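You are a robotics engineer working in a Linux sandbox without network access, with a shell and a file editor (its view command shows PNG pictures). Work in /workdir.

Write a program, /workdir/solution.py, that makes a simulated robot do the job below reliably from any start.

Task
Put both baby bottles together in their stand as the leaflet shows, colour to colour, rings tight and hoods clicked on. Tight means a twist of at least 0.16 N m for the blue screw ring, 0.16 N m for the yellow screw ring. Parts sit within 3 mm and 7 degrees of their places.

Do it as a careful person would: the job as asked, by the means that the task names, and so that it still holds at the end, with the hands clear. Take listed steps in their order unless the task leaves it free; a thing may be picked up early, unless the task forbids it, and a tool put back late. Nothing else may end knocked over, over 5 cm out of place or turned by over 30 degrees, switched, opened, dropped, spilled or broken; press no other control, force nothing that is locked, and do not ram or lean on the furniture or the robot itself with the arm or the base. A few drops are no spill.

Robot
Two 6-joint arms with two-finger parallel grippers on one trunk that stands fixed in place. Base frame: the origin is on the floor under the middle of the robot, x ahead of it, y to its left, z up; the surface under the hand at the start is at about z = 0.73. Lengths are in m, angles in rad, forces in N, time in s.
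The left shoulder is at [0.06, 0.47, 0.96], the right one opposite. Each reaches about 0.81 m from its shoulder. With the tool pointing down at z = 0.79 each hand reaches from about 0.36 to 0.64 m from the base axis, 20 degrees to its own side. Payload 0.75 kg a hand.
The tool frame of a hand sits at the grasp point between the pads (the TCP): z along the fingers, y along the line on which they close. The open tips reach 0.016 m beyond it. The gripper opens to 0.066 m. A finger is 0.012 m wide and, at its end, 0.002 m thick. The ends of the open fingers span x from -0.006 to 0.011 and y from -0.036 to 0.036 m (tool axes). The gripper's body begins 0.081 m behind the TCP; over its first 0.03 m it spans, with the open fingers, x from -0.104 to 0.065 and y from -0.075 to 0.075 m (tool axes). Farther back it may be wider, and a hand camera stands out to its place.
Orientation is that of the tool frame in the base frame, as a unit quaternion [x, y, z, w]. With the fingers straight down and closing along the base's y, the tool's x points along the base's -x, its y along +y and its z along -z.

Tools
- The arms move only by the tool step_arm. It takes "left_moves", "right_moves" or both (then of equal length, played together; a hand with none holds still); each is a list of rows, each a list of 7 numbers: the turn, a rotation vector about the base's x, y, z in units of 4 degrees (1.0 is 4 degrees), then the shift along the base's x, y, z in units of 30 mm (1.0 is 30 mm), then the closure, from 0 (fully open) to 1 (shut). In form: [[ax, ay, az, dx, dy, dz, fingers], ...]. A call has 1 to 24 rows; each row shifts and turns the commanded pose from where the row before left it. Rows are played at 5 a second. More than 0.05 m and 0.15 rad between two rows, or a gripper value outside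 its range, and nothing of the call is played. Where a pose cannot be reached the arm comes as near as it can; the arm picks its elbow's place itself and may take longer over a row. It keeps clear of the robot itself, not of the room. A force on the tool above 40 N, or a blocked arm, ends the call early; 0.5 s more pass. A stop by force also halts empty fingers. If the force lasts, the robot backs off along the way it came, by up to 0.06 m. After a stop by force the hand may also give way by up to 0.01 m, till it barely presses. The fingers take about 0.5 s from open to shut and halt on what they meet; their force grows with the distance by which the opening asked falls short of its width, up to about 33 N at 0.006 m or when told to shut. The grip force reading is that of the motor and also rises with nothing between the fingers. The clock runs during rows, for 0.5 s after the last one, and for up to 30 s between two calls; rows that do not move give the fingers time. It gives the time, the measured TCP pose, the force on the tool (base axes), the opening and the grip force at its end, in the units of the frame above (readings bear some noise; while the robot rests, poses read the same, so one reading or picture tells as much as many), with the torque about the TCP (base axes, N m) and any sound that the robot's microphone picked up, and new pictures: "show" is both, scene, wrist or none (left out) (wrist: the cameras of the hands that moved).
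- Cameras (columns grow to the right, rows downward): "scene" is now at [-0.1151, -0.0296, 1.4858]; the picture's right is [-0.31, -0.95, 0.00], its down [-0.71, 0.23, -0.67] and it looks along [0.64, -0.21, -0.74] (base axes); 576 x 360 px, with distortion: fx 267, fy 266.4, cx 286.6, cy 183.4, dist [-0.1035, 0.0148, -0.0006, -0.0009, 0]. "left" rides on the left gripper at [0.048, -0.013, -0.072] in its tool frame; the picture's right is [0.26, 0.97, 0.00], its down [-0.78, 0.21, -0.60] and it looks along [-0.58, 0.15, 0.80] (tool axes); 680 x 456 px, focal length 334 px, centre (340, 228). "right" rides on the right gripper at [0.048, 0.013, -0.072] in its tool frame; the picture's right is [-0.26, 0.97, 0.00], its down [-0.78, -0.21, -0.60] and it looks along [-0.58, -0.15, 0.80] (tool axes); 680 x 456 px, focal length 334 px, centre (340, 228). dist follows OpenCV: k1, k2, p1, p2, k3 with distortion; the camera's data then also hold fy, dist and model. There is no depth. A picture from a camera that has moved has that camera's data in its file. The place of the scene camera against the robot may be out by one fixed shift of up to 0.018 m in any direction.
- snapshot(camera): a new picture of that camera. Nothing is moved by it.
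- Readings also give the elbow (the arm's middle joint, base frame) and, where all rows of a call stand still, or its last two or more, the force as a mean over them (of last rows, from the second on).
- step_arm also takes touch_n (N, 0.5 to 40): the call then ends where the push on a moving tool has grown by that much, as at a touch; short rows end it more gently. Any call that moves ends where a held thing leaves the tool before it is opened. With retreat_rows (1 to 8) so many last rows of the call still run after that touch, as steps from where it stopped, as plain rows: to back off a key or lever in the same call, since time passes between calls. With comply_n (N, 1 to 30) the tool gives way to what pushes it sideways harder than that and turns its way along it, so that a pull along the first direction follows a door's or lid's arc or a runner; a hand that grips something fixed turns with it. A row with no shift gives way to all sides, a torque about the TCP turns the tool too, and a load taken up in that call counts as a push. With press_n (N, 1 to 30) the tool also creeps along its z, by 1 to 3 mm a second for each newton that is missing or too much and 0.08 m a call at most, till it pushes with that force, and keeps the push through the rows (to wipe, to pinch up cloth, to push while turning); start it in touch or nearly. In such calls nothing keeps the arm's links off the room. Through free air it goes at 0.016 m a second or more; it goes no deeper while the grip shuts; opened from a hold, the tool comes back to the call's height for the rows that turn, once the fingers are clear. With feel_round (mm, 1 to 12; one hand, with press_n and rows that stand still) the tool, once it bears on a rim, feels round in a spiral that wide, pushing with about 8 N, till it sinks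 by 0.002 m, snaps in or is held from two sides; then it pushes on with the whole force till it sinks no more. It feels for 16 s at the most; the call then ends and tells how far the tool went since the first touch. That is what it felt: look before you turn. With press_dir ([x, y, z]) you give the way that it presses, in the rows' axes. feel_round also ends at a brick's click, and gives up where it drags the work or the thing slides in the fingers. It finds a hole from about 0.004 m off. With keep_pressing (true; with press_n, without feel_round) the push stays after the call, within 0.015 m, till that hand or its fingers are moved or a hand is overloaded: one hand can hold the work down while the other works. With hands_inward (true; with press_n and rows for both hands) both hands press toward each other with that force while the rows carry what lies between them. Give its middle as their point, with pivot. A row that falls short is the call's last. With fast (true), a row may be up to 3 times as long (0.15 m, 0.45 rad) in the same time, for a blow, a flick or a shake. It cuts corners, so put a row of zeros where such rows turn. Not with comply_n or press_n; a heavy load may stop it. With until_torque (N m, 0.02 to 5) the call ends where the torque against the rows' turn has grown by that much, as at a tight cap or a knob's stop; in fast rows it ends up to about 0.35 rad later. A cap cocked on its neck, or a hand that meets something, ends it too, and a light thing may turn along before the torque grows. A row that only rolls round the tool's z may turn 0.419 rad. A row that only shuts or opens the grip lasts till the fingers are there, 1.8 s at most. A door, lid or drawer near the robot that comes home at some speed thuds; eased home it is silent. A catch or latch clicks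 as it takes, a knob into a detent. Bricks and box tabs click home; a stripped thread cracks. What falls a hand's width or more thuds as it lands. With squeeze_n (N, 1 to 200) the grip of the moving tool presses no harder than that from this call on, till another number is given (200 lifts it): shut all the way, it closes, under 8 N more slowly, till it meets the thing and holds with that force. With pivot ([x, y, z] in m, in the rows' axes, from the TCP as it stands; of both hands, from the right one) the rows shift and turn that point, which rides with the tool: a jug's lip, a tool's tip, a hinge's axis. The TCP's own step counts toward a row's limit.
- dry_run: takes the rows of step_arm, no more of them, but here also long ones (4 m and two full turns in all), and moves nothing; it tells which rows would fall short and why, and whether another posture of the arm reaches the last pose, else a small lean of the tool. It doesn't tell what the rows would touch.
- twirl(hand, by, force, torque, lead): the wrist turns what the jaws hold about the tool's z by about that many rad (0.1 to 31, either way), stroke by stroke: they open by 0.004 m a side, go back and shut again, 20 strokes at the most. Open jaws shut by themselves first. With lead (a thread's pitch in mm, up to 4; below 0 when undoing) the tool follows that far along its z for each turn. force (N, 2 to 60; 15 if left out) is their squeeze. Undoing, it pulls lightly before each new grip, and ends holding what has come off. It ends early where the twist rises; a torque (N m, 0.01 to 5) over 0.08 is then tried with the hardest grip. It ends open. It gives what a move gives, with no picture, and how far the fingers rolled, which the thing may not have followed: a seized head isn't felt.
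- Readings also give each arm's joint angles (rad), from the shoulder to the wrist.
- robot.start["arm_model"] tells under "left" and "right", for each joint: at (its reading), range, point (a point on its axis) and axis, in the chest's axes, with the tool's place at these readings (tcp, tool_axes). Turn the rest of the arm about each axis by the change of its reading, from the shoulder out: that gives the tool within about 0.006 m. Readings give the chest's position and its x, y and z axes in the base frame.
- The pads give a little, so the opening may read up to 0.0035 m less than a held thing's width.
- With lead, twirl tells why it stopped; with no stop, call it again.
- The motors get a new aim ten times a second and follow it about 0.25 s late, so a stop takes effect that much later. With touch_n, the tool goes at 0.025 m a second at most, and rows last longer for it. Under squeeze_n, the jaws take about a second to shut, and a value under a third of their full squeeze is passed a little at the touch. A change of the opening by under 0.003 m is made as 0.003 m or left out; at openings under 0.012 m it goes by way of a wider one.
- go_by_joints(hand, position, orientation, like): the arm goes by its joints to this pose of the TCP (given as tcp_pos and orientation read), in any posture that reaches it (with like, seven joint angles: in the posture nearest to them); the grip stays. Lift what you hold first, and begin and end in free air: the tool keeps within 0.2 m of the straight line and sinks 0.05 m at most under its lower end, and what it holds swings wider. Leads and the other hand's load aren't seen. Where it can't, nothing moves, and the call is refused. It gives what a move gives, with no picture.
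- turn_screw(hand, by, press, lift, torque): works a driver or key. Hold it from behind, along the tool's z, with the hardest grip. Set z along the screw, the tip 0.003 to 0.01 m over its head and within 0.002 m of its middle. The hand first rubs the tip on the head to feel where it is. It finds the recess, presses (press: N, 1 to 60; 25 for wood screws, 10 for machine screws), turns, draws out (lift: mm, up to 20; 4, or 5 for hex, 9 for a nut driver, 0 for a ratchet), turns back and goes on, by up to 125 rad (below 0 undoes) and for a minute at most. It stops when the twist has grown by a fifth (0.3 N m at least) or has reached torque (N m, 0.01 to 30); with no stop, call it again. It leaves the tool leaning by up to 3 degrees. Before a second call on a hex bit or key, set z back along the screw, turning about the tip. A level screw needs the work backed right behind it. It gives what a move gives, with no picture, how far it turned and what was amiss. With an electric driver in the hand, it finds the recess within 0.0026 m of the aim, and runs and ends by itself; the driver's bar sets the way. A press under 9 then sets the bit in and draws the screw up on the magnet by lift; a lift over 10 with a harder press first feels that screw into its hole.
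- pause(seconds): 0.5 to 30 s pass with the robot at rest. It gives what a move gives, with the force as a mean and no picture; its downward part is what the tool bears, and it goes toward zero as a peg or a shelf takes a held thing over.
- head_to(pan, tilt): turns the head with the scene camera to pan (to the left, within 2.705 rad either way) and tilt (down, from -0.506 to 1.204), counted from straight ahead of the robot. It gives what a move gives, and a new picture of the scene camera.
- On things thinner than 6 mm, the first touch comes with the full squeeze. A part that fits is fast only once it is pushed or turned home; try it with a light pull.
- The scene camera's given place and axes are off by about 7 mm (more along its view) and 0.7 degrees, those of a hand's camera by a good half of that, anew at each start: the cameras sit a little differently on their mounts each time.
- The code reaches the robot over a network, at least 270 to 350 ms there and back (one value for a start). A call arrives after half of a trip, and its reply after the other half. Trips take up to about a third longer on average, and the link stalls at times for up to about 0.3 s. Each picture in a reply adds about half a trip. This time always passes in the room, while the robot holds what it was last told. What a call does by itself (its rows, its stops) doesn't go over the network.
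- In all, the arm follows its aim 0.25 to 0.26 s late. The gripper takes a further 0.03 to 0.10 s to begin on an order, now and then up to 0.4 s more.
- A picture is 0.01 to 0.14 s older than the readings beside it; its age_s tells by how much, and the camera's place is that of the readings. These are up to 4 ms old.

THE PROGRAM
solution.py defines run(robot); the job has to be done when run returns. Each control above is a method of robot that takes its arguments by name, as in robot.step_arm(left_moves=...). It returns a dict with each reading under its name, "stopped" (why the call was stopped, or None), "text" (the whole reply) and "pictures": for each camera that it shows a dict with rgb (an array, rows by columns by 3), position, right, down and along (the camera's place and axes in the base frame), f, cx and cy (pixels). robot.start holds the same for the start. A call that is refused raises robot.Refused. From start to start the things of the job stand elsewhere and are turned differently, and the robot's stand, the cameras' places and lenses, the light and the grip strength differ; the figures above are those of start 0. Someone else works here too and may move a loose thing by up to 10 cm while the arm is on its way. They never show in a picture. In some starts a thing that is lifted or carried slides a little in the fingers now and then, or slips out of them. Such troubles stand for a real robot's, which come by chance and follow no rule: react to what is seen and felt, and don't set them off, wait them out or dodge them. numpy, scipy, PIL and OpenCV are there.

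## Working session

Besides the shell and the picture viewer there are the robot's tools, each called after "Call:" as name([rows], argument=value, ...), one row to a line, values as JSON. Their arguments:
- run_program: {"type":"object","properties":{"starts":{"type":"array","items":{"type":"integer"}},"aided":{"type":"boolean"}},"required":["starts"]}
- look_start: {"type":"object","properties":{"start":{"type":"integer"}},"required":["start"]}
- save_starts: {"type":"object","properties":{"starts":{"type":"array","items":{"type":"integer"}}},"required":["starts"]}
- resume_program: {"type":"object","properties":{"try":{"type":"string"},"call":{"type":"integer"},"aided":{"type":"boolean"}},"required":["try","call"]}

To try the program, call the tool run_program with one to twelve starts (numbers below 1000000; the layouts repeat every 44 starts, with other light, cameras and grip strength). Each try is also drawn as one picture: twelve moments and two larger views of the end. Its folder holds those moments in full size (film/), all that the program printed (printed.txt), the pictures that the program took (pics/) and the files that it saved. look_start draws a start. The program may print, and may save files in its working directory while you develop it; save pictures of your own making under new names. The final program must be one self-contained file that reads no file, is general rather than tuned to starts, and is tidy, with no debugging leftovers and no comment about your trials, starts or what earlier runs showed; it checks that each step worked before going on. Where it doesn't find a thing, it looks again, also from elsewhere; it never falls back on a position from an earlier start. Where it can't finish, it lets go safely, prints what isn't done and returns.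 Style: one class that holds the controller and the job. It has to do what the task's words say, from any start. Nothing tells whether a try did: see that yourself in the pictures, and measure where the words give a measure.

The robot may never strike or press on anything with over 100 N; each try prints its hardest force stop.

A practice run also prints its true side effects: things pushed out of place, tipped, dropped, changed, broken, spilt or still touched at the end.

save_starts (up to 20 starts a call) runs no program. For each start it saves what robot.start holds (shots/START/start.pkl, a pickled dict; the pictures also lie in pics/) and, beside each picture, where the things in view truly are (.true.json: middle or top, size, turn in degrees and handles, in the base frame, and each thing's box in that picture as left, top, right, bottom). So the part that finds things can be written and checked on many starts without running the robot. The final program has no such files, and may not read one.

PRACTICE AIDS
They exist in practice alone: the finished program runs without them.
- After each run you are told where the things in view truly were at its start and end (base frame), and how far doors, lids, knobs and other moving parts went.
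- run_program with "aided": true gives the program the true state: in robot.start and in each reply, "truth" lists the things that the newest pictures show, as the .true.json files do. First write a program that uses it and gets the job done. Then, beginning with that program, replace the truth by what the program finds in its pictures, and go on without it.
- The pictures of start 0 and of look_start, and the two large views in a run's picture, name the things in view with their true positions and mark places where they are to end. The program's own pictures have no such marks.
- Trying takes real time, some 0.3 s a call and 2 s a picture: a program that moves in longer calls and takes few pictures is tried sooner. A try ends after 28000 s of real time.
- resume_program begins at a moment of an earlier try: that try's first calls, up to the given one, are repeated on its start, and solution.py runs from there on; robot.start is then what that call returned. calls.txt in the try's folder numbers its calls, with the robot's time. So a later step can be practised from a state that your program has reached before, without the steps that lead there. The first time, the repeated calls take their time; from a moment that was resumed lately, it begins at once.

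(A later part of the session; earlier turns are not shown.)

```bash
cd /workdir && cat dev/p2.py
```

```text
class BottleJob:
    """The controller and the job. A step that fails raises RuntimeError; the job then looks again and retries."""

    def __init__(self, robot):
        self.robot, self.reading = robot, robot.start
        self.arms = {hand: SimpleNamespace(calibration=np.zeros(15), aim=forward(hand, self.joints(hand) - SAG),
                                           closure=0.0, load=None, grasp=None, hold=None, taken_at=0.0, origin=None)
                     for hand in SHOULDER}
        self.rng = np.random.default_rng(0)
        self.head, self.scene_error = HEAD_POSES[0], np.zeros(6)
        self.board, self.stand = make_thing("board", "green"), make_thing("stand", "white")
        self.loose = [make_thing(kind, "tan" if kind == "teat" else colour) for kind, colour in ORDER]
        self.things = []
        self.stacks = {}
        self.sounds = ""

    # Kinematics

    def joints(self, hand):
        axes = Rotation.from_quat(self.reading[hand + "_orientation"]).as_matrix()
        return inverse(hand, np.array(self.reading[hand + "_tcp_pos"]), axes)

    def tool(self, hand, q=None, calibration=None):
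        """The true pose of the tool at these joint readings."""
        c = self.arms[hand].calibration if calibration is None else calibration
        p, axes = forward(hand, (self.joints(hand) if q is None else q) + c[:6])
        return p + c[12:], axes

    def camera(self, hand, q, calibration=None):
        c = self.arms[hand].calibration if calibration is None else calibration
        offset, mount = camera_mount(hand)
        return compose(self.tool(hand, q, c), (offset + c[6:9], turn(c[9:12]) @ mount))

    def joints_for(self, hand, pose):
        c = self.arms[hand].calibration
        return inverse(hand, pose[0] - c[12:], pose[1], REACH + 0.006) - c[:6]

    def line(self, hand, pose, step=0.03, start=None):
        """Joint waypoints along a straight line of the tool."""
        p, axes = start or self.tool(hand)
        shift, rotation = pose[0] - p, turn_of(pose[1] @ axes.T)
        count = int(max(1, np.ceil(np.linalg.norm(shift) / step), np.ceil(np.linalg.norm(rotation) / 0.1)))
        return [self.joints_for(hand, (p + shift * t, turn(rotation * t) @ axes)) for t in np.arange(1, count + 1) / count]

    @staticmethod
    def sweep(hand, start, end):
        """Joint waypoints along a straight line of the joints."""
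        poses = [forward(hand, start + (end - start) * t) for t in np.linspace(0, 1, 9)]
        need = max(max(np.linalg.norm(b[0] - a[0]) / 0.028, np.linalg.norm(turn_of(b[1] @ a[1].T)) / 0.11)
                   for a, b in zip(poses, poses[1:]))
        count = int(np.ceil(8 * need)) or 1
        return [start + (end - start) * (i + 1) / count for i in range(count)]

    # Room to move

    def ground(self, points):
        on_board = (abs((points - self.board.p) @ self.board.R)[..., :2] < self.board.shape.half).all(-1)
        return np.where(on_board, BOARD_Z, TABLE_Z)

    def others(self, *ignored):
        return [thing for thing in self.things if not any(thing is other for other in (self.board, *ignored))]

    def room(self, pose, obstacles, extra=()):
        """The least distance of the open gripper, and of extra points on it, from the table, the leaflet and the obstacles."""
        local = np.vstack([GRIPPER, *extra])
        points = local @ pose[1].T + pose[0]
        over = points[:, 2] - self.ground(points)
        over += np.where(local[:, 2] > -0.01, np.minimum(4 * over, 0.012), 0)
        before_leaflet = self.board.p[0] + LEAFLET + 0.6 * (points[:, 2] - TABLE_Z) - points[:, 0]
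        near = [thing for thing in obstacles if np.linalg.norm(thing.p - pose[0]) < 0.35]
        return min(over.min(), before_leaflet.min() + 0.01, *(distance_to(thing, points) for thing in near))

    def load_points(self, hand):
        arm = self.arms[hand]
        return [arm.load.shape.hull @ arm.grasp[1] + invert(arm.grasp)[0]] if arm.load else []

    def strain(self, hand, pose):
        """How awkward a pose is for the arm; infinite where it can't take it."""
        reach = np.linalg.norm(pose[0] - self.arms[hand].calibration[12:] - HAND * pose[1][:, 2] - SHOULDER[hand])
        body = pose[0] - 0.14 * pose[1][:, 2]
        before_chest = body[0] - CHEST_X + max(0, body[2] - CHEST_Z) * 5
        if reach > REACH or before_chest < 0:
            return np.inf
        q = self.joints_for(hand, pose)
        if (q < JOINT_RANGE[0]).any() or (q > JOINT_RANGE[1]).any():
            return np.inf
        return 8 * max(0, reach - 0.56, 0.02 - before_chest) + 0.6 * max(0, 0.6 - q[4]) + 0.1 * abs(q[3]) + 0.1 * abs(q[5])

    def effort(self, hand, pose, rise, obstacles, limit=3.0):
        """The cost of coming down to a pose from that far above it; infinite beyond the limit."""
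        cost = (np.pi - tilt_of(pose[1])) ** 2
        for height in (0, rise):
            cost += self.strain(hand, raised(pose, height)) / 2 if cost < limit else np.inf
        if cost < limit:
            room = min(self.room(raised(pose, height), obstacles) for height in (0, 0.025))
            cost += 60 * max(0, 0.015 - room) if room > 0.004 else np.inf
        return cost if cost < limit else np.inf

    # Motion

    def command_for(self, hand, q, press=0.0):
        """The pose to ask for so that the soft joints rest at q and press down with that force."""
        give = jacobian(hand, q)[2] * press / STIFFNESS if press else 0
        return forward(hand, q - SAG - give)

    def follow(self, hand, path, rest=0, press=0.0, **options):
        """Plays joint waypoints, then that many rows at rest."""
        arm, rows = self.arms[hand], []
        for q, force in zip(path, np.broadcast_to(press, len(path))):
            (p, axes), arm.aim = arm.aim, self.command_for(hand, q, force)
            row = np.r_[turn_of(arm.aim[1] @ axes.T), arm.aim[0] - p]
            count = 1 + int(max(np.linalg.norm(row[:3]) / 0.145, np.linalg.norm(row[3:]) / 0.048))
            rows += [[*(row / count / np.repeat([np.radians(4), 0.03], 3)).tolist(), arm.closure]] * count
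        rows += [[0.0] * 6 + [arm.closure]] * rest
        for first in range(0, len(rows), 24):
            self.reading = self.robot.step_arm(**{hand + "_moves": rows[first:first + 24]}, **options)
            self.log(hand)  #D
            self.sounds += " ".join(line for line in self.reading["text"].splitlines() if line.startswith("heard"))
            if self.reading["stopped"] or "out of reach" in self.reading["text"]:
                arm.aim = forward(hand, self.joints(hand))
                raise RuntimeError(f"the {hand} arm stopped short: {self.reading['stopped'] or 'out of reach'}")

    def grip(self, hand, closure, **options):
        self.arms[hand].closure = closure
        self.follow(hand, [], rest=1, **options)
        return self.reading[hand + "_gripper_width"]

    def trim(self, hand, pose, point=np.zeros(3), gain=1.0):
        """Takes the tool's miss of a pose as an error of the command; gives the miss at a point of the tool."""
        arm, (p, axes), (now, now_axes) = self.arms[hand], pose, self.tool(hand)
        miss = p + axes @ point - now - now_axes @ point
        rotation = turn_of(axes @ now_axes.T)
        rotation *= gain * (np.linalg.norm(rotation) > 0.012)
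        arm.aim = arm.aim[0] - gain * miss + np.cross(rotation, axes @ point), turn(-rotation) @ arm.aim[1]
        return miss

    def settle(self, hand, pose, point=np.zeros(3), within=0.001, level=0.003):
        """Comes down to a pose, always the same way for the joints' friction, till a point of the tool is in place."""
        arm = self.arms[hand]
        p, axes = self.tool(hand, self.joints_for(hand, pose) - RUN_UP)
        back = p - pose[0] + HAND * (pose[1] - axes)[:, 2]
        start = pose[0] + 0.025 * back / back[2] + 0.01 * unit(np.cross(UP, pose[0] - SHOULDER[hand])), pose[1]
        corner = pose[0] + 0.014 * back / back[2], pose[1]
        for attempt in range(5):
            path = self.line(hand, start, 0.015)
            self.follow(hand, path + path[-1:] + self.line(hand, corner, 0.004, start) + self.line(hand, pose, 0.0025, corner), 1)
            miss = self.trim(hand, pose, point, 0)
            askew = np.linalg.norm(turn_of(pose[1] @ self.tool(hand)[1].T))
            self.note(f"      settle {attempt} miss {np.round(miss * 1000, 1)} {askew:.3f}")  #D
            if np.linalg.norm(miss[:2]) < within and abs(miss[2]) < level and askew < 0.02:
                arm.aim = arm.aim[0] - miss[2] * UP, arm.aim[1]
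                return
            self.trim(hand, pose, point, 0.7 if attempt else 1.0)
        if np.linalg.norm(miss) > 0.006:
            raise RuntimeError(f"the {hand} hand doesn't come to its place")

    def travel(self, hand, goal):
        """Goes to a pose in free air, no higher than the things on the way ask for."""
        start, extra, obstacles = self.tool(hand), self.load_points(hand), self.others(self.arms[hand].load)
        wanted = min(0.022, self.room(goal, obstacles, extra) - 0.003)
        for lift in np.arange(0, 0.3, 0.02):
            first = raised(start, lift)
            last = raised(goal, max(0, first[0][2] - goal[0][2]) if lift else 0)
            across = self.sweep(hand, self.joints_for(hand, first), self.joints_for(hand, last))
            if all(self.room(pose, obstacles, extra) > wanted for pose in [first] + [self.tool(hand, q) for q in across]):
                break
        else:
            raise RuntimeError(f"the {hand} hand finds no free way")
        rise = self.line(hand, first, 0.015, start) if lift else []
        descent = self.line(hand, goal, 0.02, last) if last[0][2] > goal[0][2] else []
        self.follow(hand, rise + rise[-1:] + across + across[-1:] * 2 + descent, rest=1)
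        if np.linalg.norm(self.tool(hand)[0] - goal[0]) > 0.04:
            raise RuntimeError(f"the {hand} hand was held up on its way")

    def park(self, hand):
        if np.linalg.norm(self.tool(hand)[0] - PARK[hand]) > 0.04:
            self.travel(hand, (PARK[hand], tool_axes(0, 0)))

    def make_way_for(self, hand):
        self.park("left" if hand == "right" else "right")

    # Seeing

    def scene_view(self):
        self.reading = self.robot.head_to(pan=self.head[0], tilt=self.head[1])
        picture = self.reading["pictures"]["scene"]
        rgb = np.asarray(picture["rgb"])
        view = SimpleNamespace(hand=None, f=2 * picture["f"], centre=np.array(rgb.shape[1::-1]) - 0.5, error=self.scene_error)
        lens = np.array([[picture["f"], 0, picture["cx"] - 0.5], [0, picture.get("fy", picture["f"]), picture["cy"] - 0.5], [0, 0, 1]])
        straight = np.array([[view.f, 0, view.centre[0]], [0, view.f, view.centre[1]], [0, 0, 1]])
        lookup = cv2.initUndistortRectifyMap(lens, np.array(picture.get("dist", np.zeros(5)), float), None, straight,
                                             (2 * rgb.shape[1], 2 * rgb.shape[0]), cv2.CV_32FC1)
        view.given = np.array(picture["position"]), self.camera_axes(picture)
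        return self.develop(view, cv2.remap(rgb, *lookup, cv2.INTER_CUBIC))

    def hand_view(self, hand):
        self.follow(hand, [], rest=1, show="wrist")
        picture = self.reading["pictures"][hand]
        view = SimpleNamespace(hand=hand, f=picture["f"], centre=np.array([picture["cx"], picture["cy"]]) - 0.5, error=np.zeros(6))
        view.q = inverse(hand, np.array(self.reading[hand + "_tcp_pos"]), self.camera_axes(picture) @ camera_mount(hand)[1].T)
        return self.develop(view, np.asarray(picture["rgb"]))

    @staticmethod
    def camera_axes(picture):
        return Rotation.from_matrix(np.column_stack([picture["right"], picture["down"], picture["along"]])).as_matrix()

    def develop(self, view, rgb):
        self.keep(view, rgb)  #D
        view.image = (cv2.GaussianBlur(rgb.astype(np.float32), (0, 0), 0.7) * 100).astype(np.uint16)
        view.maps, view.held = colour_maps(rgb), []
        self.aim_view(view)
        return view

    def aim_view(self, view):
        p, axes = self.camera(view.hand, view.q) if view.hand else view.given
        view.p, view.R = p + view.error[:3], turn(view.error[3:]) @ axes

    def look_around(self, hand, points):
        """A picture of each point that the hand can get a view of, each from another side."""
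        self.make_way_for(hand)
        views = []
        for point in points:
            for _ in range(200):
                heading = bearing(hand, point) + self.rng.uniform(-0.7, 0.7)
                axes = tool_axes(heading, self.rng.uniform(-0.1, 0.55)) @ about_z(self.rng.choice([-1.4, -0.7, 0, 0, 0.7, 1.4]))
                sight = axes @ [self.rng.uniform(-0.5, -0.25), self.rng.uniform(-0.2, 0.2), 1]
                offset = axes @ camera_mount(hand)[0]
                height = max(0.92, point[2] + 0.1) + self.rng.uniform(0, 0.06)
                pose = point + sight * (height + offset[2] - point[2]) / sight[2] - offset, axes
                if self.strain(hand, pose) < 0.45 and self.room(pose, self.others()) > 0.035:
                    self.travel(hand, pose)
                    views.append(self.hand_view(hand))
                    break
        return views

    def look_beside(self, hand, pose):
        """Two pictures of what lies under a pose, past the fingers and their load."""
        across = unit(pose[1][:, 1] * [1, 1, 0])
        backward = np.cross(UP, across) * (0.015 + 0.1 * pose[1][2, 0])
        obstacles, views = self.others(self.arms[hand].load), []
        for side in (1, -1, 0.5, -0.5, 0):
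            choices = [(pose[0] + 0.065 * side * across + share * backward + lift * UP, pose[1])
                       for share in (1, 0, -1) for lift in np.arange(0, 0.1, 0.015)]
            free = [p for p in choices if self.strain(hand, p) < np.inf and self.room(p, obstacles, self.load_points(hand)) > 0.018]
            if free and len(views) < 2:
                self.travel(hand, free[0])
                views.append(self.inspect(hand) if self.arms[hand].load else self.hand_view(hand))
        return views or [self.hand_view(hand)]

    def adjust(self, matches, things, calibrate=False):
        """One Gauss-Newton step on the things' poses and, if asked, on the arms' calibration and each view's own error."""
        matches = [match for match in matches if match is not None and len(match.points)]
        views = list({id(match.view): match.view for match in matches}.values()) if calibrate else []
        column, spreads, misses = {}, [], []

        def add(key, spread, miss):
            column[key] = slice(len(spreads), len(spreads) + len(spread))
            spreads.extend(spread)
            misses.extend(miss)

        for thing in things:
            p, axes, spread = thing.prior
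            rotation = turn_of(turn_between(axes[:, 2], thing.R[:, 2]) if thing.shape.round else thing.R @ axes.T)
            add(id(thing), spread, np.r_[(thing.p - p) @ thing.R, rotation @ thing.R])
        for hand in self.arms if calibrate else ():
            add(hand, CALIBRATION_SPREAD, self.arms[hand].calibration)
        for view in views:
            add(id(view), np.repeat((0.0003, 0.001) if view.hand else (0.015, 0.015), 3), view.error)
        normal = np.diag(np.array(spreads) ** -2.0)
        gradient = normal @ misses
        motions = {}
        for view in views:
            motion = np.zeros((6, len(spreads)))
            motion[:, column[id(view)]] = np.eye(6)
            if view.hand:
                p, axes = self.camera(view.hand, view.q)
                for i, d in enumerate(np.eye(15) * 1e-5):
                    moved, turned = self.camera(view.hand, view.q, self.arms[view.hand].calibration + d)
                    motion[:, column[view.hand].start + i] = np.r_[moved - p, turn_of(turned @ axes.T)] / 1e-5
            motions[id(view)] = twist_about(view.p, np.eye(3)) @ motion
        for match in matches:
            motion = -motions[id(match.view)] if calibrate else np.zeros((6, len(spreads)))
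            motion[:, column[id(match.thing)]] = twist_about(match.thing.p, match.thing.R)
            square, slope = twist_equations(match)
            used = np.flatnonzero(motion.any(0))
            normal[np.ix_(used, used)] += motion[:, used].T @ square @ motion[:, used]
            gradient += motion.T @ slope
        step = -np.linalg.solve(normal, gradient)
        for thing in things:
            change = step[column[id(thing)]]
            thing.p, thing.R = thing.p + thing.R @ change[:3], thing.R @ turn(change[3:])
        for hand in self.arms if calibrate else ():
            self.arms[hand].calibration = self.arms[hand].calibration + step[column[hand]]
        for view in views:
            view.error = view.error + step[column[id(view)]]
            self.aim_view(view)

    def fit(self, views, things, distances=(), spans=(10, 6, 4, 3, 2), calibrate=False):
        """Fits the things to the pictures, by colour within the distances, then by edges within the spans.

        Gives the share of each one's outline that the pictures confirm."""
        for distance in distances:
            matches = [match_blob(view, thing, self.things, distance) for view in views for thing in things]
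            for _ in range(6 if calibrate else 3):
                self.adjust(matches, things, calibrate)
            for view in views:
                self.aim_view(view)
        for span in spans:
            matches = [match_edges(view, thing, self.things, span) for view in views for thing in things]
            for _ in range(3):
                self.adjust(matches, things, calibrate)
        own = [[match for match in matches if match is not None and match.thing is thing] for thing in things]
        return [sum(match.confirmed for match in some) / max(30, sum(match.expected for match in some)) for some in own]

    def refine(self, thing, views, shift, tilt):
        """Fits a thing that should be near its pose, searching ever wider till it fits well; gives the best share."""
        set_prior(thing, shift, tilt)
        fits = []
        for distances, spans in (((), (8, 5, 3, 2)), ((), (24, 16, 10, 6, 4, 3, 2)), ((0.012,), (12, 8, 5, 3, 2))):
            thing.p, thing.R = thing.prior[:2]
            fits.append((*self.fit(views, [thing], distances, spans), thing.p, thing.R))
            if fits[-1][0] > 0.85:
                break
        share, thing.p, thing.R = max(fits, key=lambda fit: fit[0])
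        return share

    def knows(self, thing):
        return any(thing is other for other in self.things)

    def forget(self, thing):
        self.things = [other for other in self.things if other is not thing]

    def near_edge(self, p):
        outside = (abs((p - self.board.p) @ self.board.R)[:2] - self.board.shape.half).max()
        return abs(outside) < 0.03

    def guesses(self, view, thing, attitudes):
        """Poses on the table at which the thing would explain a patch of its colour, best first."""
        shape, colour, offset = thing.pieces[-1]
        patches = np.where(covered(view, self.things), 0, view.maps[COLOURS.index(colour)])
        scale = pixels_per_metre(view, on_level(view, view.centre[None], BOARD_Z)[0].clip([0.2, -0.5, 0], [0.6, 0.3, 1]))
        step = max(3, int(0.014 * scale))
        rows, columns = np.nonzero(cv2.blur(patches, (3 * step, 3 * step))[::step, ::step] > 50)
        pixels = np.column_stack([columns, rows]) * step
        found = []
        for axes in attitudes:
            middle = axes @ (offset + UP * shape.height / 2)
            foot = -(shape.hull @ axes[2]).min() if thing.shape.round else 0
            places = on_level(view, pixels, BOARD_Z + foot + middle[2])
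            for pixel, place in zip(pixels, places):
                if (place[:2] > WORK_AREA[0]).all() and (place[:2] < [self.board.p[0] + LEAFLET, WORK_AREA[1, 1]]).all():
                    level = self.ground(place) + foot + middle[2]
                    thing.p, thing.R = on_level(view, pixel[None], level)[0] - middle, axes
                    match = match_blob(view, thing, self.things, 0.009)
                    if match is not None:
                        p = on_level(view, (pixel + match.shift)[None], level)[0] - middle
                        found.append((match.score * min(1, match.count / 30), p, axes))
        best = []
        for _, p, axes in sorted(found, key=lambda guess: -guess[0]):
            if len(best) < 3 and all(np.linalg.norm(p - a) > 0.015 or np.linalg.norm(axes - b) > 0.9 for a, b in best):
                best.append((p, axes))
        return best

    def locate(self, thing, views):
        """Fits a thing that is roughly placed; one that seems to stand flat is set on what it stands on."""
        flat = not thing.shape.round or (not any(view.hand for view in views) and tilt_of(thing.R) < 0.01)
        set_prior(thing, [0.012, 0.012, 0.0005 if flat else 0.005], 0.003 if flat else 0.25)
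        share, = self.fit(views, [thing], (0.012,), (12, 8, 6, 4, 3, 2))
        if not flat and tilt_of(thing.R) < 0.07 and abs(lowest(thing) - self.ground(thing.p)) < 0.004:
            thing.p, thing.R = np.r_[middle_of(thing)[:2], self.ground(thing.p)], np.eye(3)
            set_prior(thing, [0.003, 0.003, 0.0003], 0.001)
            share, = self.fit(views, [thing], spans=(4, 3, 2))
        return share

    def search(self, thing, views, enough, fallen=False):
        """Looks for a thing among what the known things don't explain, and adds it to them if it is found."""
        self.forget(thing)
        attitudes = [about_z(a) for a in SPINS] if thing.kind == "stand" else [np.eye(3)]
        if fallen:
            attitudes += [about_z(a) @ about_y(tilt) for tilt in PARTS[thing.kind].rests for a in SPINS[::2 if tilt < 3 else 24]]
        best, before = (0, thing.p, thing.R), (thing.p, thing.R)
        for view in views:
            for thing.p, thing.R in self.guesses(view, thing, attitudes):
                share = self.locate(thing, views)
                self.note(f"      guess {thing.name} {share:.2f} {np.round(thing.p, 3)} {tilt_of(thing.R):.2f}")  #D
                best = max(best, (share, thing.p, thing.R), key=lambda fit: fit[0])
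                if share > 0.88:
                    break
            if best[0] > 0.8:
                break
        thing.p, thing.R = best[1:] if best[0] > enough else before
        if best[0] > enough:
            self.things.append(thing)
        return best[0] > enough

    def search_missing(self, views):
        for enough, fallen in ((0.78, False), (0.55, True)):
            for part in self.loose:
                if not self.knows(part):
                    self.search(part, views, enough, fallen)

    def find_board(self, scene):
        rows, columns = np.nonzero(cv2.erode(scene.maps[COLOURS.index("green")], np.ones((3, 3), np.uint8)) > 150)
        points = on_level(scene, np.column_stack([columns, rows]), BOARD_Z)[:, :2]
        points = points[(points > WORK_AREA[0]).all(1) & (points < WORK_AREA[1]).all(1)]
        if len(points) < 2000:
            return False
        low, high = np.percentile(points, [0.5, 99.5], axis=0)
        self.board.p, self.board.R = np.r_[(low + high) / 2, TABLE_Z], np.eye(3)
        set_prior(self.board, [0.02, 0.02, 0.0005], 0.002)
        self.fit([scene], [self.board], spans=(20, 12, 6, 3))
        self.things = [self.board]
        return True

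    def overview(self, scene):
        if not (self.find_board(scene) and self.search(self.stand, [scene], 0.35)):
            return False
        for part in self.loose:
            self.search(part, [scene], 0.45)
        return True

    def calibrate(self, views, distances):
        """Fits both arms and all known things to the pictures together, and drops the things that they don't bear out."""
        for thing in self.things:
            level = not thing.shape.round or (tilt_of(thing.R) < 0.05 and not self.near_edge(thing.p))
            set_prior(thing, [0.02, 0.02, 0.0004 if level else 0.006], 0.002 if level else 0.2)
        shares = self.fit(views, self.things, distances, (10, 6, 4, 3, 2) if distances else (4, 3, 2), calibrate=True)
        self.note("calibrate " + " ".join(f"{t.name} {s:.2f}" for t, s in zip(self.things, shares)))  #D
        self.things = [thing for thing, share in zip(self.things, shares) if share > (0.78 if distances else 0.55) or not thing.shape.round]
        return np.median(shares) > 0.5

    def identify(self, scene, views):
        """Calibrates the arms and finds the parts."""
        if not self.calibrate([scene] + views, (0.035, 0.012)):
            return False
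        self.search_missing(views)
        self.calibrate([scene] + views, ())
        self.scene_error = scene.error
        for part in self.loose:
            if self.knows(part):
                self.locate(part, views)
        return True

    def survey(self):
        for hand in self.arms:
            self.travel(hand, (PARK[hand], tool_axes(0, 0)))
        for self.head in HEAD_POSES:
            scene = self.scene_view()
            if not self.overview(scene):
                continue
            views = []
            for hand, side in (("right", -1), ("left", 1)):
                places = np.column_stack([np.resize([0.05, -0.04, 0.1], 9), side * np.linspace(0.24, -0.08, 9), np.full(9, 0.03)])
                views += self.look_around(hand, self.board.p + places)
            self.dump_survey(scene, views)  #D
            if self.identify(scene, views):
                return
            for arm in self.arms.values():
                arm.calibration = np.zeros(15)
            self.park("left")
        raise RuntimeError("the stand and the parts weren't found")
```

```bash
cd /workdir && sed -n 250,276p dev/p3.py; sed -n 1,110p dev/p1.py; cat dev/build.py; ls dev; cat dev/dbg*.py
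```

```text
        for attempt in range(tries):
            if attempt:
                self.grip(hand, 0.0)
                pose = pose[0] + 0.0025 * np.sign(error) * axis, pose[1]
                self.settle(hand, pose, level=0.0016)
            error = self.grip(hand, 1.0, squeeze_n=hold.squeeze) - hold.width
            self.note(f"      gripped {error + hold.width:.4f} {self.reading[hand + '_finger_force']}")  #D
            if -0.008 < error < 0.002:
                return
            if error < -0.9 * hold.width:
                break
        raise RuntimeError(f"the {hand} hand's fingers didn't close on their part")

    def pick(self, part, hand, grasp, hold):
        arm = self.arms[hand]
        height = highest(part) + 0.034 - compose((part.p, part.R), grasp)[0][2]
        self.travel(hand, raised(compose((part.p, part.R), grasp), height + 0.015))
        self.confirm_near(part, [self.hand_view(hand)])
        pose = compose((part.p, part.R), grasp)
        self.settle(hand, raised(pose, height), within=0.002)
        if not self.lower(hand, pose, height, 0.001, lag=0.009):
            raise RuntimeError(f"the {hand} hand met something over the {part.name}")
        self.close_on(hand, hold, pose, part.R[:, 2], 3 if part.kind == "teat" else 1)
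        arm.load, arm.hold, arm.taken_at, arm.origin = part, hold, grasp[0][2], (part.p, part.R)
        arm.grasp = (self.tool(hand)[0] - part.p) @ part.R * [1, 0, 1], grasp[1]
        self.rise(hand, 0.025)
        self.inspect(hand)
"""Puts two baby bottles together in their stand: bottles, teats, screw rings, hoods.

The hand cameras calibrate the arms against the parts. Every part is then fitted to the pictures
as a solid of revolution: before it is gripped, while it is held, and after it is let go.
"""
from types import SimpleNamespace

import cv2
import numpy as np
from scipy.spatial.transform import Rotation

UP = np.array([0.0, 0.0, 1.0])
TABLE_Z, BOARD_Z = 0.73, 0.74
LEAFLET = 0.23  # How far behind the board's middle the leaflet may stand.
WORK_AREA = np.array([[0.16, -0.66], [0.70, 0.45]])

SHOULDER = {"left": np.array([0.06, 0.47, 0.96]), "right": np.array([0.06, -0.47, 0.96])}
PARK = {"left": np.array([0.30, 0.44, 1.05]), "right": np.array([0.30, -0.47, 1.05])}
HEAD_POSES = ((-0.1, 0.85), (0.1, 0.95), (-0.3, 0.95))
UPPER_ARM, FOREARM, HAND, UPPER_ARM_BEND = 0.30594, 0.30, 0.1997, 0.1974
REACH, OPENING = 0.593, 0.066
FINGERTIP, TIP_WIDTH = np.array([0.0037, 0.0, 0.016]), 0.01  # The middle of the fingers' ends, in the tool frame.
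CHEST_X, CHEST_Z = 0.252, 1.02
JOINT_RANGE = np.array([[-2.2, -0.3, 0.1, -1.9, 0.3, -2.85], [2.2, 1.2, 2.6, 1.9, 2.1, 2.85]])
SAG, RUN_UP = np.array([0, 0.013, 0.004, 0, 0, 0]), np.array([0, 0.04, 0.02, 0, 0, 0])
STIFFNESS = np.array([120.0, 230.0, 200.0, 25.0, 40.0, 15.0])
# Joint offsets, the camera's shift and turn on its mount, the shift of the arm's base.
CALIBRATION_SPREAD = np.array([.012, .008, .008, .04, .04, .05] + [.004] * 3 + [.007] * 3 + [.007, .004, .002])

COLOURS = ("blue", "yellow", "tan", "green", "white", "dark")
DARK = COLOURS.index("dark")
SILHOUETTE, HOLE, CREASE = range(3)
SOCKET_AT = {"blue": np.array([0, 0.055, 0.008]), "yellow": np.array([0, -0.055, 0.008])}

# Where the fingers take a part. Heights count from its foot: low is where the fingertips end, and the fingers cross
# the axis a depth behind their tips. A hold with bother serves only to get a part out of an awkward place.
HOLDS = {name: SimpleNamespace(low=low, depth=depth, width=width, squeeze=squeeze, bother=bother)
         for name, low, depth, width, squeeze, bother in (
             ("body", 0.058, 0.012, 0.054, 20, 0), ("dome", 0.0135, 0.006, 0.0316, 6, 0), ("nipple", 0.036, 0.006, 0.0128, 6, 0.5),
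             ("flange", 0.004, 0.006, 0.0428, 6, 0.5), ("rim", 0.003, 0.006, 0.054, 33, 0), ("collar", 0.017, 0.006, 0.0472, 200, 0.5),
             ("skirt", 0.008, 0.010, 0.0531, 10, 0), ("crown", 0.02, 0.006, 0.0525, 10, 0.5), ("top", 0.048, 0.0, 0.0, 200, 0))}

# In the leaflet's order. Seat is the height over the bottle's foot at which the part is let go; it is lined up for the
# last time at gap over that, and is clear of everything under it at clear. Sway is how far a picture may turn it in
# the fingers, slack how far it may slide in them, and rests are the tilts at which it can lie.
PARTS = {
    "bottle": SimpleNamespace(holds=["body"], seat=0.0, gap=0.036, clear=0.045, within=0.0012, tries=2,
                              sway=0.08, slack=0.018, rests=(1.57, np.pi)),
    "teat": SimpleNamespace(holds=["dome", "nipple", "flange"], seat=0.1058, gap=0.011, clear=0.035, within=0.0007, tries=2,
                            sway=0.08, slack=0.006, rests=(0.96, 1.97)),
    "ring": SimpleNamespace(holds=["rim", "collar"], seat=0.107, gap=0.013, clear=0.056, within=0.0006, tries=4,
                            sway=0.08, slack=0.004, rests=(1.57, np.pi)),
    "hood": SimpleNamespace(holds=["skirt", "crown"], seat=0.1148, gap=0.012, clear=0.050, within=0.0007, tries=1,
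                            sway=0.004, slack=0.012, rests=(1.57, np.pi)),
}
ORDER = [(kind, colour) for kind in PARTS for colour in SOCKET_AT]
SOFT = ("teat", "hood")
RING_HOME, PITCH, SCREW_PRESS, TWIST = 0.1005, 0.003, 26.0, 0.16
LEANS, SPINS, RELAY_EFFORT = np.arange(-13, 14) * 0.2, np.arange(24) * np.pi / 12, 0.5


# Geometry

def unit(v):
    return v / np.maximum(np.linalg.norm(v, axis=-1, keepdims=True), 1e-12)


def sigmoid(x):
    return 1 / (1 + np.exp(-np.clip(x, -30, 30)))


def turn(vector):
    return cv2.Rodrigues(np.asarray(vector, float))[0]


def turn_of(matrix):
    return Rotation.from_matrix(matrix).as_rotvec()


def about_y(a):
    c, s = np.cos(a), np.sin(a)
    return np.array([[c, 0, s], [0, 1, 0], [-s, 0, c]])


def about_z(a):
    c, s = np.cos(a), np.sin(a)
    return np.array([[c, -s, 0], [s, c, 0], [0, 0, 1]])


def turn_between(a, b):
    axis = np.cross(a, b)
    if np.linalg.norm(axis) < 1e-9:
        return np.eye(3) if a @ b > 0 else about_y(np.pi)
    return turn(unit(axis) * np.arctan2(np.linalg.norm(axis), a @ b))


def tilt_of(axes):
    return np.arccos(np.clip(axes[2, 2], -1, 1))


def compose(a, b):
    """The pose b, given in the frame a, in the frame that a is given in. A pose is a point and axes."""
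    return a[0] + a[1] @ b[0], a[1] @ b[1]


def invert(pose):
    return -pose[0] @ pose[1], pose[1].T


def raised(pose, height):
import sys, re, os
d='/workdir/dev/'
parts=[open(d+f).read() for f in ('p1.py','p2.py','p3.py') if os.path.exists(d+f)]
s=''.join(parts)
open(d+'job.py','w').write(s+'\n\n'+open(d+'dbg2.py').read())
clean=''.join(l for l in s.splitlines(True) if not l.rstrip().endswith('#D'))
open(d+'clean.py','w').write(clean)
if len(sys.argv)>1:
    if sys.argv[1]=='clean': open('/workdir/solution.py','w').write(clean)
    else: open('/workdir/solution.py','w').write(open(d+'job.py').read()+(open(d+sys.argv[1]).read() if sys.argv[1]!='debug' else ''))
__pycache__
ba.py
base.py
build.py
clean.py
core.py
dbg.py
dbg2.py
exp.py
job.py
kin.py
mont.py
p1.py
p2.py
p3.py
r_dry.py
r_h.py
r_h2.py
r_h3.py
r_h4.py
r_h5.py
r_j.py
r_k.py
r_m.py
r_n.py
r_o.py
r_survey.py
r_x.py
r_y.py
r_z.py
r_z1.py
refit.py
vis.py
from core import *
import pickle
np.set_printoptions(linewidth=200,suppress=True)
def draw(v,things,s=1,gain=1.4):
    im=np.clip(cv2.resize(v.rgb[...,::-1],None,fx=s,fy=s,interpolation=cv2.INTER_CUBIC)*gain,0,255).astype(np.uint8)
    for t in things:
        l=outline(v,t,things)
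        for p,k in zip((l.pixels+.5)*s-.5,l.silhouette): cv2.circle(im,tuple(np.round(p*8).astype(int)),6,(0,0,255) if k else (255,0,255),-1,shift=3)
    return im
def from_truth(truth):
    out=[]
    for t in truth:
        n=t['name'].split(); c=t['centre']
        if n[-1]=='leaflet': continue
        out.append(make_thing(n[-1],{'teat':'tan','stand':'white'}.get(n[-1],n[0]),[c[0],c[1],t['foot_top_z'][0]]))
    return out
import pickle, time, os, copy
np.set_printoptions(linewidth=200, suppress=True, legacy="1.25")
TRUE_NAME={'bottle':'baby bottle','ring':'screw ring','hood':'bottle hood','teat':'bottle teat','stand':'bottle stand','board':'draining board'}
def _note(self, text):
    with open("notes.txt", "a") as f: print(text, file=f)
    if text.startswith("=="): self.fails = 0
    if text.startswith("  !!"):
        self.fails = getattr(self, "fails", 0) + 1
        if self.fails >= 4: raise SystemExit
def _log(self, hand):
    self.calls = getattr(self, "calls", 0) + 1
    r = self.reading
    if "out of reach" in r["text"]: self.note("   ! " + r["text"][:400])
    if r["stopped"] or "heard" in r["text"]:
        self.note(f"   ! t={r['t']} call {self.calls} {r['stopped']} {[l for l in r['text'].splitlines() if l.startswith('heard')]}")
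def _keep(self, view, rgb):
    if view.hand is None: self.calls = getattr(self, "calls", 0) + 1
    view.png = cv2.imencode(".png", rgb, [cv2.IMWRITE_PNG_COMPRESSION, 1])[1]
    view.truth = self.reading.get("truth"); view.t = self.reading.get("t"); view.call = self.calls
    self.truth = view.truth
def _slim(v): return SimpleNamespace(**{k: x for k, x in vars(v).items() if k not in ("image", "maps")})
def _dump_survey(self, scene, views):
    pickle.dump((_slim(scene), [_slim(v) for v in views]), open("survey.pkl", "wb"))
    if getattr(self, "only_survey", False): raise SystemExit
def _true(self, kind, colour, p):
    c = [x for x in self.truth or [] if x['name'].endswith(TRUE_NAME[kind]) and (kind in ('teat','stand','board') or x['name'].startswith(colour))]
    return min(c, key=lambda x: np.linalg.norm(np.array(x['centre']) - p)) if c else None
def _true_offset(self, part, colour):
    a = _true(self, part.kind, part.colour, middle_of(part))
    b = _true(self, 'stand' if part.kind == 'bottle' else 'bottle', colour, part.p)
    if not (a and b): return ''
    at = about_z(np.radians(b['yaw'] + 90)) @ SOCKET_AT[colour] if part.kind == 'bottle' else 0
    return f"TRUE d {np.round((np.array(a['centre']) - b['centre'] - at)[:2] * 1000, 1)} z {a['foot_top_z'][0]} tilt {a['tilt']} mine z {part.p[2]:.4f}"
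def _true_ring(self, colour):
    a, b, s = _true(self, 'ring', colour, 0), _true(self, 'bottle', colour, 0), _true(self, 'stand', colour, 0)
    return f"TRUE z {a['foot_top_z'][0]} rel {(a['yaw'] - b['yaw']) % 360:.0f} bottle {b['yaw']} {b['centre']} stand yaw {s and s['yaw']}" if a and b else ''
def _sketch(self, view, tag, part=None):
    os.makedirs("dbg", exist_ok=True)
    state = {k: v for k, v in vars(self).items() if k in ("things", "arms", "stand", "stacks", "loose", "board")}
    pickle.dump((_slim(view), state), open(f"dbg/{view.call:04d}_{tag}.pkl", "wb"))
def _checkpoint(self, steps):
    if hasattr(self, "resume_steps"):
        del steps[:len(steps) - self.__dict__.pop("resume_steps")]
    self.calls = getattr(self, "calls", 0)
    self.note(f"== {steps[0][0]}  call {self.calls} t={self.reading['t']} cpu {time.process_time():.0f}")
    os.makedirs("dbg", exist_ok=True)
    pickle.dump({k: v for k, v in vars(self).items() if k not in ("robot", "reading")} | {"resume_steps": len(steps)}, open(f"dbg/cp_{self.calls}.pkl", "wb"))
    if len(steps) <= getattr(self, "stop_at", 0): raise SystemExit
for _n in ("note", "log", "keep", "dump_survey", "true_offset", "true_ring", "sketch", "checkpoint"):
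    setattr(BottleJob, _n, globals()["_" + _n])
def resume(robot, path, stop_at=0):
    J = BottleJob(robot); J.__dict__.update(pickle.load(open(path, "rb"))); J.stop_at = stop_at
    try: J.run()
    except SystemExit: pass
def run(robot):
    try: BottleJob(robot).run()
    except SystemExit: print("debug stop")
```

```bash
cd /workdir && cat tmp/ed.py tmp/turns2.py tmp/turns3.py; cat dev/r_o.py; grep -n "turn \|height\|ring " runs/045_start28/notes.txt | sed -n 1,140p | cut -c1-170
```

```text
def sub(f,a,b):
    s=open(f).read(); assert s.count(a)==1,(f,a,s.count(a)); open(f,'w').write(s.replace(a,b))
def between(f,a,b,new):
    s=open(f).read(); assert s.count(a)==1,(f,a,s.count(a)); i=s.index(a); j=s.index(b,i); open(f,'w').write(s[:i]+new+s[j:])
p1,p2,p3='/workdir/dev/p1.py','/workdir/dev/p2.py','/workdir/dev/p3.py'
import sys,re,glob
for r in sys.argv[1:]:
    txt=open(r+'/notes.txt').read()
    for seg in re.split(r'\n(?===)',txt):
        if not seg.startswith('== tighten'): continue
        out=[];tot=0;prev=None;pb=None
        for l in seg.splitlines():
            m=re.search(r'TRUE z (\S+) rel (\d+) bottle (\S+)',l)
            if m:
                rel=int(m[2]); b=float(m[3])
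                if prev is not None: tot+=((prev-rel+20)%360)-20
                db=0 if pb is None else (pb-b+20)%360-20
                if prev is None: out.append(f'rel0 {rel}')
                prev=rel;pb=b
                if tot>450: out.append(f'[{tot} z{m[1][3:]} b{db:.0f}]')
            m=re.search(r'turn (\d+) F \[\S+ \S+ (\S+)\] T \[\S+, \S+, (\S+)\]',l)
            if m and tot>450: out.append(f'{m[1]}:{m[3]}')
        print(r[5:],seg[15:19],' '.join(out))
import sys,re,glob,pickle; sys.path.insert(0,'dev')
import numpy as np
from types import SimpleNamespace
for r in sys.argv[1:]:
    marks=[(int(m[2]),m[1]) for m in re.finditer(r'== (.*?)  call (\d+)',open(r+'/notes.txt').read())]+[(9999,'')]
    for (a,name),(b,_) in zip(marks,marks[1:]):
        if not name.startswith('tighten'): continue
        col=name.split()[2]; out=[]; prev=None; tot=0; last=None
        for f in sorted(glob.glob(r+'/dbg/0*_stand.pkl')):
            n=int(f.split('/')[-1][:4])
            if not a<n<=b: continue
            T=pickle.load(open(f,'rb'))[0].truth or []
            g=lambda s:[x for x in T if x['name']==s]
            R,B=g(col+' screw ring'),g(col+' baby bottle')
            if not(R and B): continue
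            R,B=R[0],B[0]; te=[x for x in g('bottle teat') if np.linalg.norm(np.subtract(x['centre'],B['centre'])[:2])<.02]
            rel=(R['yaw']-B['yaw'])%360
            if prev is not None: tot+=((prev-rel+20)%360)-20
            prev=rel
            s=f"{tot:.0f}:r{R['centre'][2]*1000-800:.0f}/{R['foot_top_z'][0]*1000-800:.0f}-{R['foot_top_z'][1]*1000-800:.0f}t{R['tilt']}"
            if te: t=te[0]; s+=f",T{t['centre'][2]*1000-800:.0f}t{t['tilt']}y{(t['yaw']-B['yaw'])%360:.0f}"
            if s!=last and (tot>590 or prev is None or not out): out.append(s)
            last=s
        print(r[5:],col[:4],' '.join(out))
def run(robot):
    J = BottleJob(robot); J.__dict__.update(pickle.load(open(CP, "rb")))
    J.__dict__.update(pickle.load(open(STATE,'rb'))[1]); stack=J.stacks[COL]; hand,grasp,spins=J.plan_stroke(stack); lean=np.pi-tilt_of(grasp[1])
    S=SimpleNamespace(tot=0.0,foot=stack.p)
    pose=lambda s,h,g=grasp:compose((S.foot+h*UP,about_z(s)),g)
    H=lambda a:np.maximum(RING_HOME,.107-np.asarray(a)/120e3)
    def look(guess):
        v=J.hand_view(hand); J.find_stand([v]); S.foot=stack.p
        a,b=_true(J,'ring',COL,0),_true(J,'bottle',COL,0); t=_true(J,'teat','tan',stack.p+.13*UP)
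        S.tot=guess+((REL0-(a['yaw']-b['yaw'])-guess+180)%360)-180
        stack.pieces[-1]=(*stack.pieces[-1][:2],float(H(S.tot))*UP)
        ring=make_thing('ring',COL,stack.p+H(S.tot)*UP); teat=make_thing('teat','tan',stack.p+.1058*UP); keep=J.things; J.things=[ring,teat]
        set_prior(ring,[.002,.002,.002],.002); J.fit([v],[ring],spans=(8,5,3,2))
        teat.p=ring.p+(.1058-H(S.tot))*UP; set_prior(teat,[.002,.002,.0001],.002); J.fit([v],[teat],spans=(5,3,2)); J.things=keep
        return f"{S.tot:.0f} teat {(t['yaw']-b['yaw'])%360:.0f} ecc {np.round((teat.p-ring.p)[:2]*1000,1)}"
    def above(s,h):
        T=J.tool(hand); now=turn_of(T[1]@grasp[1].T)[2]; now=np.clip(now,spins[-1],spins[0])
        J.follow(hand,[J.joints_for(hand,pose(x,h)) for x in np.linspace(now,s,2+int(abs(s-now)/.135))])
    def stroke(ss,fine,press=26):
        h=H(S.tot); above(ss[0],h+.024); J.settle(hand,pose(ss[0],h),within=.0012,level=.0016); J.close_on(hand,HOLDS['collar'],pose(ss[0],h),UP,3)
        path=[J.joints_for(hand,pose(s,H(S.tot+np.degrees(ss[0]-s))-.0015)) for s in ss]
        J.follow(hand,path[:1]*4,press=press*np.arange(1,5)/4); out=[]; n=0
        for k in range(1,len(path),fine or 30):
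            i=min(k+(fine or 30),len(path))-1
            J.follow(hand,path[k:i+1],press=press); T=J.reading[hand+'_ft_torque'][2]; out.append(int(round(T*100)))
            n=n+1 if T>.28 else 0
            if n>=2: break
        J.follow(hand,[path[i]]*3,press=press*np.array([2,1,0])/3); J.grip(hand,0.0); J.rise(hand,.02); above(spins[0],h+.024)
        J.note(f"@ stroke {look(S.tot+np.degrees(ss[0]-ss[i])*.7)} {out} {'CAUGHT' if n>=2 else ''}"); return n>=2
    def twiddle(shift,by):
        g=grasp_of(HOLDS['nipple'],lean); s=spins[0]
        J.settle(hand,pose(s,.1058,g),within=.001); w=J.grip(hand,1.0,squeeze_n=6)
        P=lambda d:(pose(s-by*d,.1058,g)[0]+np.r_[shift,0]*d/1000,pose(s-by*d,.1058,g)[1]); p0=J.tool(hand)[0]; J.follow(hand,[J.joints_for(hand,P(d)) for d in (.33,.66,1)],rest=1); w=(w,np.round((J.tool(hand)[0]-p0)*1000,1)); J.grip(hand,0.0); above(spins[0],H(S.tot)+.024)
        J.note(f"@    twiddle {w} {look(S.tot)}")

    arm=J.arms[hand]; arm.closure=1.0; q=J.joints(hand); T=J.tool(hand); now=turn_of(T[1]@grasp[1].T)[2]
    q=J.joints_for(hand,pose(now,.0995)); arm.aim=J.command_for(hand,q,26); J.follow(hand,[q]*3,press=[17,8,0]); J.grip(hand,0.0); J.rise(hand,.02)
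    above(spins[0],.125); J.note('@ '+look(713))
    for shift,by in [((0,0),.3),((4,0),0),((0,4),0),((-4,0),0),((0,-4),0),((4,0),0),((0,4),0)]:
        J.note(f'@ {shift} {by}'); twiddle(shift,by)
        if not stroke(spins[:9],2,22) or S.tot>800: break
CP='/workdir/runs/045_start28/dbg/cp_396.pkl'; STATE='/workdir/runs/045_start28/dbg/0451_stand.pkl'; COL='yellow'; REL0=250
9:      guess blue ring 0.96 [ 0.348 -0.172  0.74 ] 0.00
10:      guess yellow ring 0.87 [0.326 0.166 0.74 ] 0.00
11:      guess yellow ring 0.47 [ 0.507 -0.353  0.73 ] 0.00
12:      guess yellow ring 0.47 [ 0.507 -0.353  0.73 ] 0.00
17:calibrate green board 0.95 white stand 0.94 blue bottle 0.92 yellow bottle 0.95 tan teat 0.92 tan teat 0.89 blue ring 0.88 yellow ring 0.82 blue hood 0.98 yellow hood 
18:calibrate green board 0.94 white stand 0.94 blue bottle 0.92 yellow bottle 0.95 tan teat 0.92 tan teat 0.89 blue ring 0.88 yellow ring 0.82 blue hood 0.99 yellow hood 
24:      confirm blue ring (154, 170)
25:      confirm yellow ring (137, 170)
51:      confirm blue ring (148, 170)
52:      confirm yellow ring (139, 170)
93:      confirm blue ring (150, 170)
94:      confirm yellow ring (136, 170)
133:      confirm blue ring (151, 170)
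134:      confirm yellow ring (138, 170)
169:      confirm blue ring (147, 170)
170:      confirm yellow ring (137, 170)
203:== put the ring for the blue socket in place  call 216 t=554.3 cpu 44
204:      confirm blue ring (147, 170)
205:      confirm yellow ring (137, 170)
210:      near blue ring 0.95 moved [-0.8  0.9  1.3]
240:== tighten the blue ring  call 250 t=639.5 cpu 47
241:      confirm yellow ring (138, 170)
247:   ring 0.70 height 107.0 -> 106.7 TRUE z 0.855 rel 36 bottle -74.0 [0.451, -0.009, 0.804] stand yaw -90.0
249:      turn 2 F [10.8, 9.4, 0.0] T [-0.01, 0.08, 0.09] w 0.0658 p [458.6 -18.9 898.2]
250:      turn 2 F [9.6, 9.5, -0.2] T [-0.02, 0.04, 0.07] w 0.0658 p [458.7 -17.9 897.5]
251:      turn 2 F [8.7, 9.5, -1.5] T [0.02, 0.03, 0.09] w 0.0658 p [459.6 -18.1 897.6]
253:   height 106.7 off [ 0.2 -0.6  0.3] TRUE z 0.855 rel 36 bottle -74.0 [0.451, -0.009, 0.804] stand yaw -90.0
257:      turn 16 F [-3.9, -6.5, 22.1] T [0.06, -0.08, 0.15] w 0.0461 p [456.8 -17.4 887.1]
259:   height 106.0 off [ 0.  -1.6  0.3] TRUE z 0.854 rel 303 bottle -75.0 [0.451, -0.01, 0.804] stand yaw -90.0
264:      turn 16 F [-5.2, -6.5, 20.7] T [0.28, -0.05, 0.15] w 0.0462 p [456.4 -17.2 886.8]
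266:   height 105.2 off [-0.2 -1.7  0.6] TRUE z 0.853 rel 212 bottle -75.0 [0.451, -0.011, 0.804] stand yaw -90.0
273:      turn 16 F [-4.4, -6.3, 20.0] T [0.3, -0.11, 0.14] w 0.0463 p [456.7 -16.9 886.3]
275:   height 104.4 off [ 0.2 -1.8  0.5] TRUE z 0.853 rel 121 bottle -76.0 [0.451, -0.011, 0.804] stand yaw -90.0
279:      turn 16 F [-4.4, -6.1, 20.9] T [0.22, -0.04, 0.17] w 0.0466 p [456.1 -17.4 884.9]
281:   height 103.6 off [ 0.4 -0.6 -0. ] TRUE z 0.852 rel 30 bottle -76.0 [0.451, -0.01, 0.804] stand yaw -90.0
284:      turn 16 F [-4.4, -7.0, 22.5] T [0.19, -0.05, 0.11] w 0.0464 p [456.2 -16.5 883.9]
286:   height 102.9 off [ 0.5 -1.1  0.2] TRUE z 0.851 rel 300 bottle -76.0 [0.452, -0.01, 0.804] stand yaw -90.0
289:      turn 16 F [-4.3, -6.6, 22.8] T [0.15, -0.06, 0.14] w 0.0466 p [455.7 -17.6 883.3]
291:   height 102.1 off [-0.5 -2.7  0.2] TRUE z 0.85 rel 210 bottle -77.0 [0.451, -0.011, 0.804] stand yaw -90.0
294:      turn 13 F [-4.6, -5.9, 27.5] T [0.27, -0.18, 0.13] w 0.0467 p [455.8 -17.9 883. ]
295:      turn 3 F [-5.1, -7.5, 28.0] T [0.2, -0.08, 0.17] w 0.0467 p [456.1 -18.4 882.9]
297:   height 101.3 off [-0.2 -2.3  0.3] TRUE z 0.85 rel 118 bottle -77.0 [0.451, -0.011, 0.804] stand yaw -90.0
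304:      turn 4 F [-1.0, 3.1, 27.3] T [0.09, 0.0, -0.09] w 0.0469 p [455.7 -16.9 883.4]
305:      turn 3 F [8.3, 9.8, 31.6] T [-0.01, 0.18, 0.09] w 0.0468 p [456.  -16.4 882.1]
306:      turn 3 F [5.2, 6.4, 31.4] T [0.05, 0.05, 0.11] w 0.0468 p [456.4 -16.8 881.9]
307:      turn 3 F [-5.5, -6.7, 25.7] T [0.19, -0.12, 0.13] w 0.0468 p [455.8 -18.  882. ]
308:      turn 3 F [-5.4, -8.5, 26.5] T [0.15, -0.02, 0.13] w 0.0468 p [455.8 -18.3 881.6]
310:   height 100.5 off [-0.6 -2.8  0.1] TRUE z 0.849 rel 26 bottle -77.0 [0.451, -0.012, 0.804] stand yaw -90.0
317:      turn 4 F [8.8, 11.8, 31.3] T [-0.07, 0.17, -0.02] w 0.0469 p [455.2 -16.4 881.8]
318:      turn 3 F [9.5, 12.1, 30.5] T [-0.02, 0.23, 0.3] w 0.0468 p [455.4 -16.5 881.6]
319:      turn 3 F [10.0, 11.9, 31.2] T [-0.11, 0.29, 0.36] w 0.0468 p [456.4 -16.9 881.7]
321:   ring 0.87 height 100.5 -> 101.8 TRUE z 0.849 rel 11 bottle -109.0 [0.451, -0.011, 0.804] stand yaw -90.0
322:== put the ring for the yellow socket in place  call 359 t=913.5 cpu 49
323:      confirm yellow ring (146, 170)
328:      near yellow ring 0.97 moved [-1.2 -1.4  1. ]
359:== tighten the yellow ring  call 396 t=1011.1 cpu 53
365:   ring 0.74 height 107.0 -> 107.3 TRUE z 0.855 rel 250 bottle -65.0 [0.451, -0.121, 0.804] stand yaw -90.0
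367:      turn 2 F [-2.2, -2.7, -0.1] T [-0.05, 0.03, 0.08] w 0.066 p [ 449.5 -123.4  909.3]
368:      turn 2 F [-1.4, 0.1, 1.4] T [-0.05, 0.07, 0.08] w 0.066 p [ 450.8 -122.8  909.3]
369:      turn 2 F [-7.2, -6.0, -1.7] T [0.0, -0.09, 0.11] w 0.066 p [ 451.1 -123.2  909.5]
371:   height 107.3 off [ 1.1 -0.7  0.2] TRUE z 0.855 rel 250 bottle -65.0 [0.451, -0.121, 0.804] stand yaw -90.0
375:      turn 30 F [3.6, 3.2, 25.5] T [0.01, 0.05, 0.14] w 0.0462 p [ 457.5 -129.3  884.5]
377:   height 105.6 off [ 0.7 -0.9  0.3] TRUE z 0.853 rel 51 bottle -66.0 [0.451, -0.121, 0.804] stand yaw -90.0
380:      turn 30 F [4.8, 2.6, 28.2] T [-0.05, 0.1, 0.13] w 0.0462 p [ 457.2 -129.8  884.3]
382:   height 103.9 off [ 0.9 -0.3 -0.2] TRUE z 0.852 rel 213 bottle -68.0 [0.451, -0.121, 0.804] stand yaw -90.0
386:      turn 30 F [4.4, 3.7, 26.4] T [0.0, -0.03, 0.11] w 0.0464 p [ 456.7 -129.5  880.8]
388:   height 102.2 off [ 0.8 -1.1  0.2] TRUE z 0.85 rel 14 bottle -70.0 [0.451, -0.121, 0.804] stand yaw -90.0
391:      turn 15 F [-4.4, -4.3, 27.0] T [0.05, -0.05, 0.12] w 0.0466 p [ 455.6 -124.2  880.3]
392:      turn 3 F [0.0, -1.0, 28.2] T [0.12, -0.03, 0.11] w 0.0464 p [ 457.1 -125.   880.4]
393:      turn 3 F [-1.1, -1.5, 29.5] T [0.09, -0.01, 0.35] w 0.0464 p [ 457.5 -126.2  879.8]
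394:      turn 3 F [1.2, 1.5, 29.6] T [0.18, 0.0, 0.43] w 0.0464 p [ 457.8 -127.3  879.9]
396:   ring 0.85 height 101.0 -> 103.4 TRUE z 0.849 rel 257 bottle -109.0 [0.449, -0.121, 0.804] stand yaw -90.0
```

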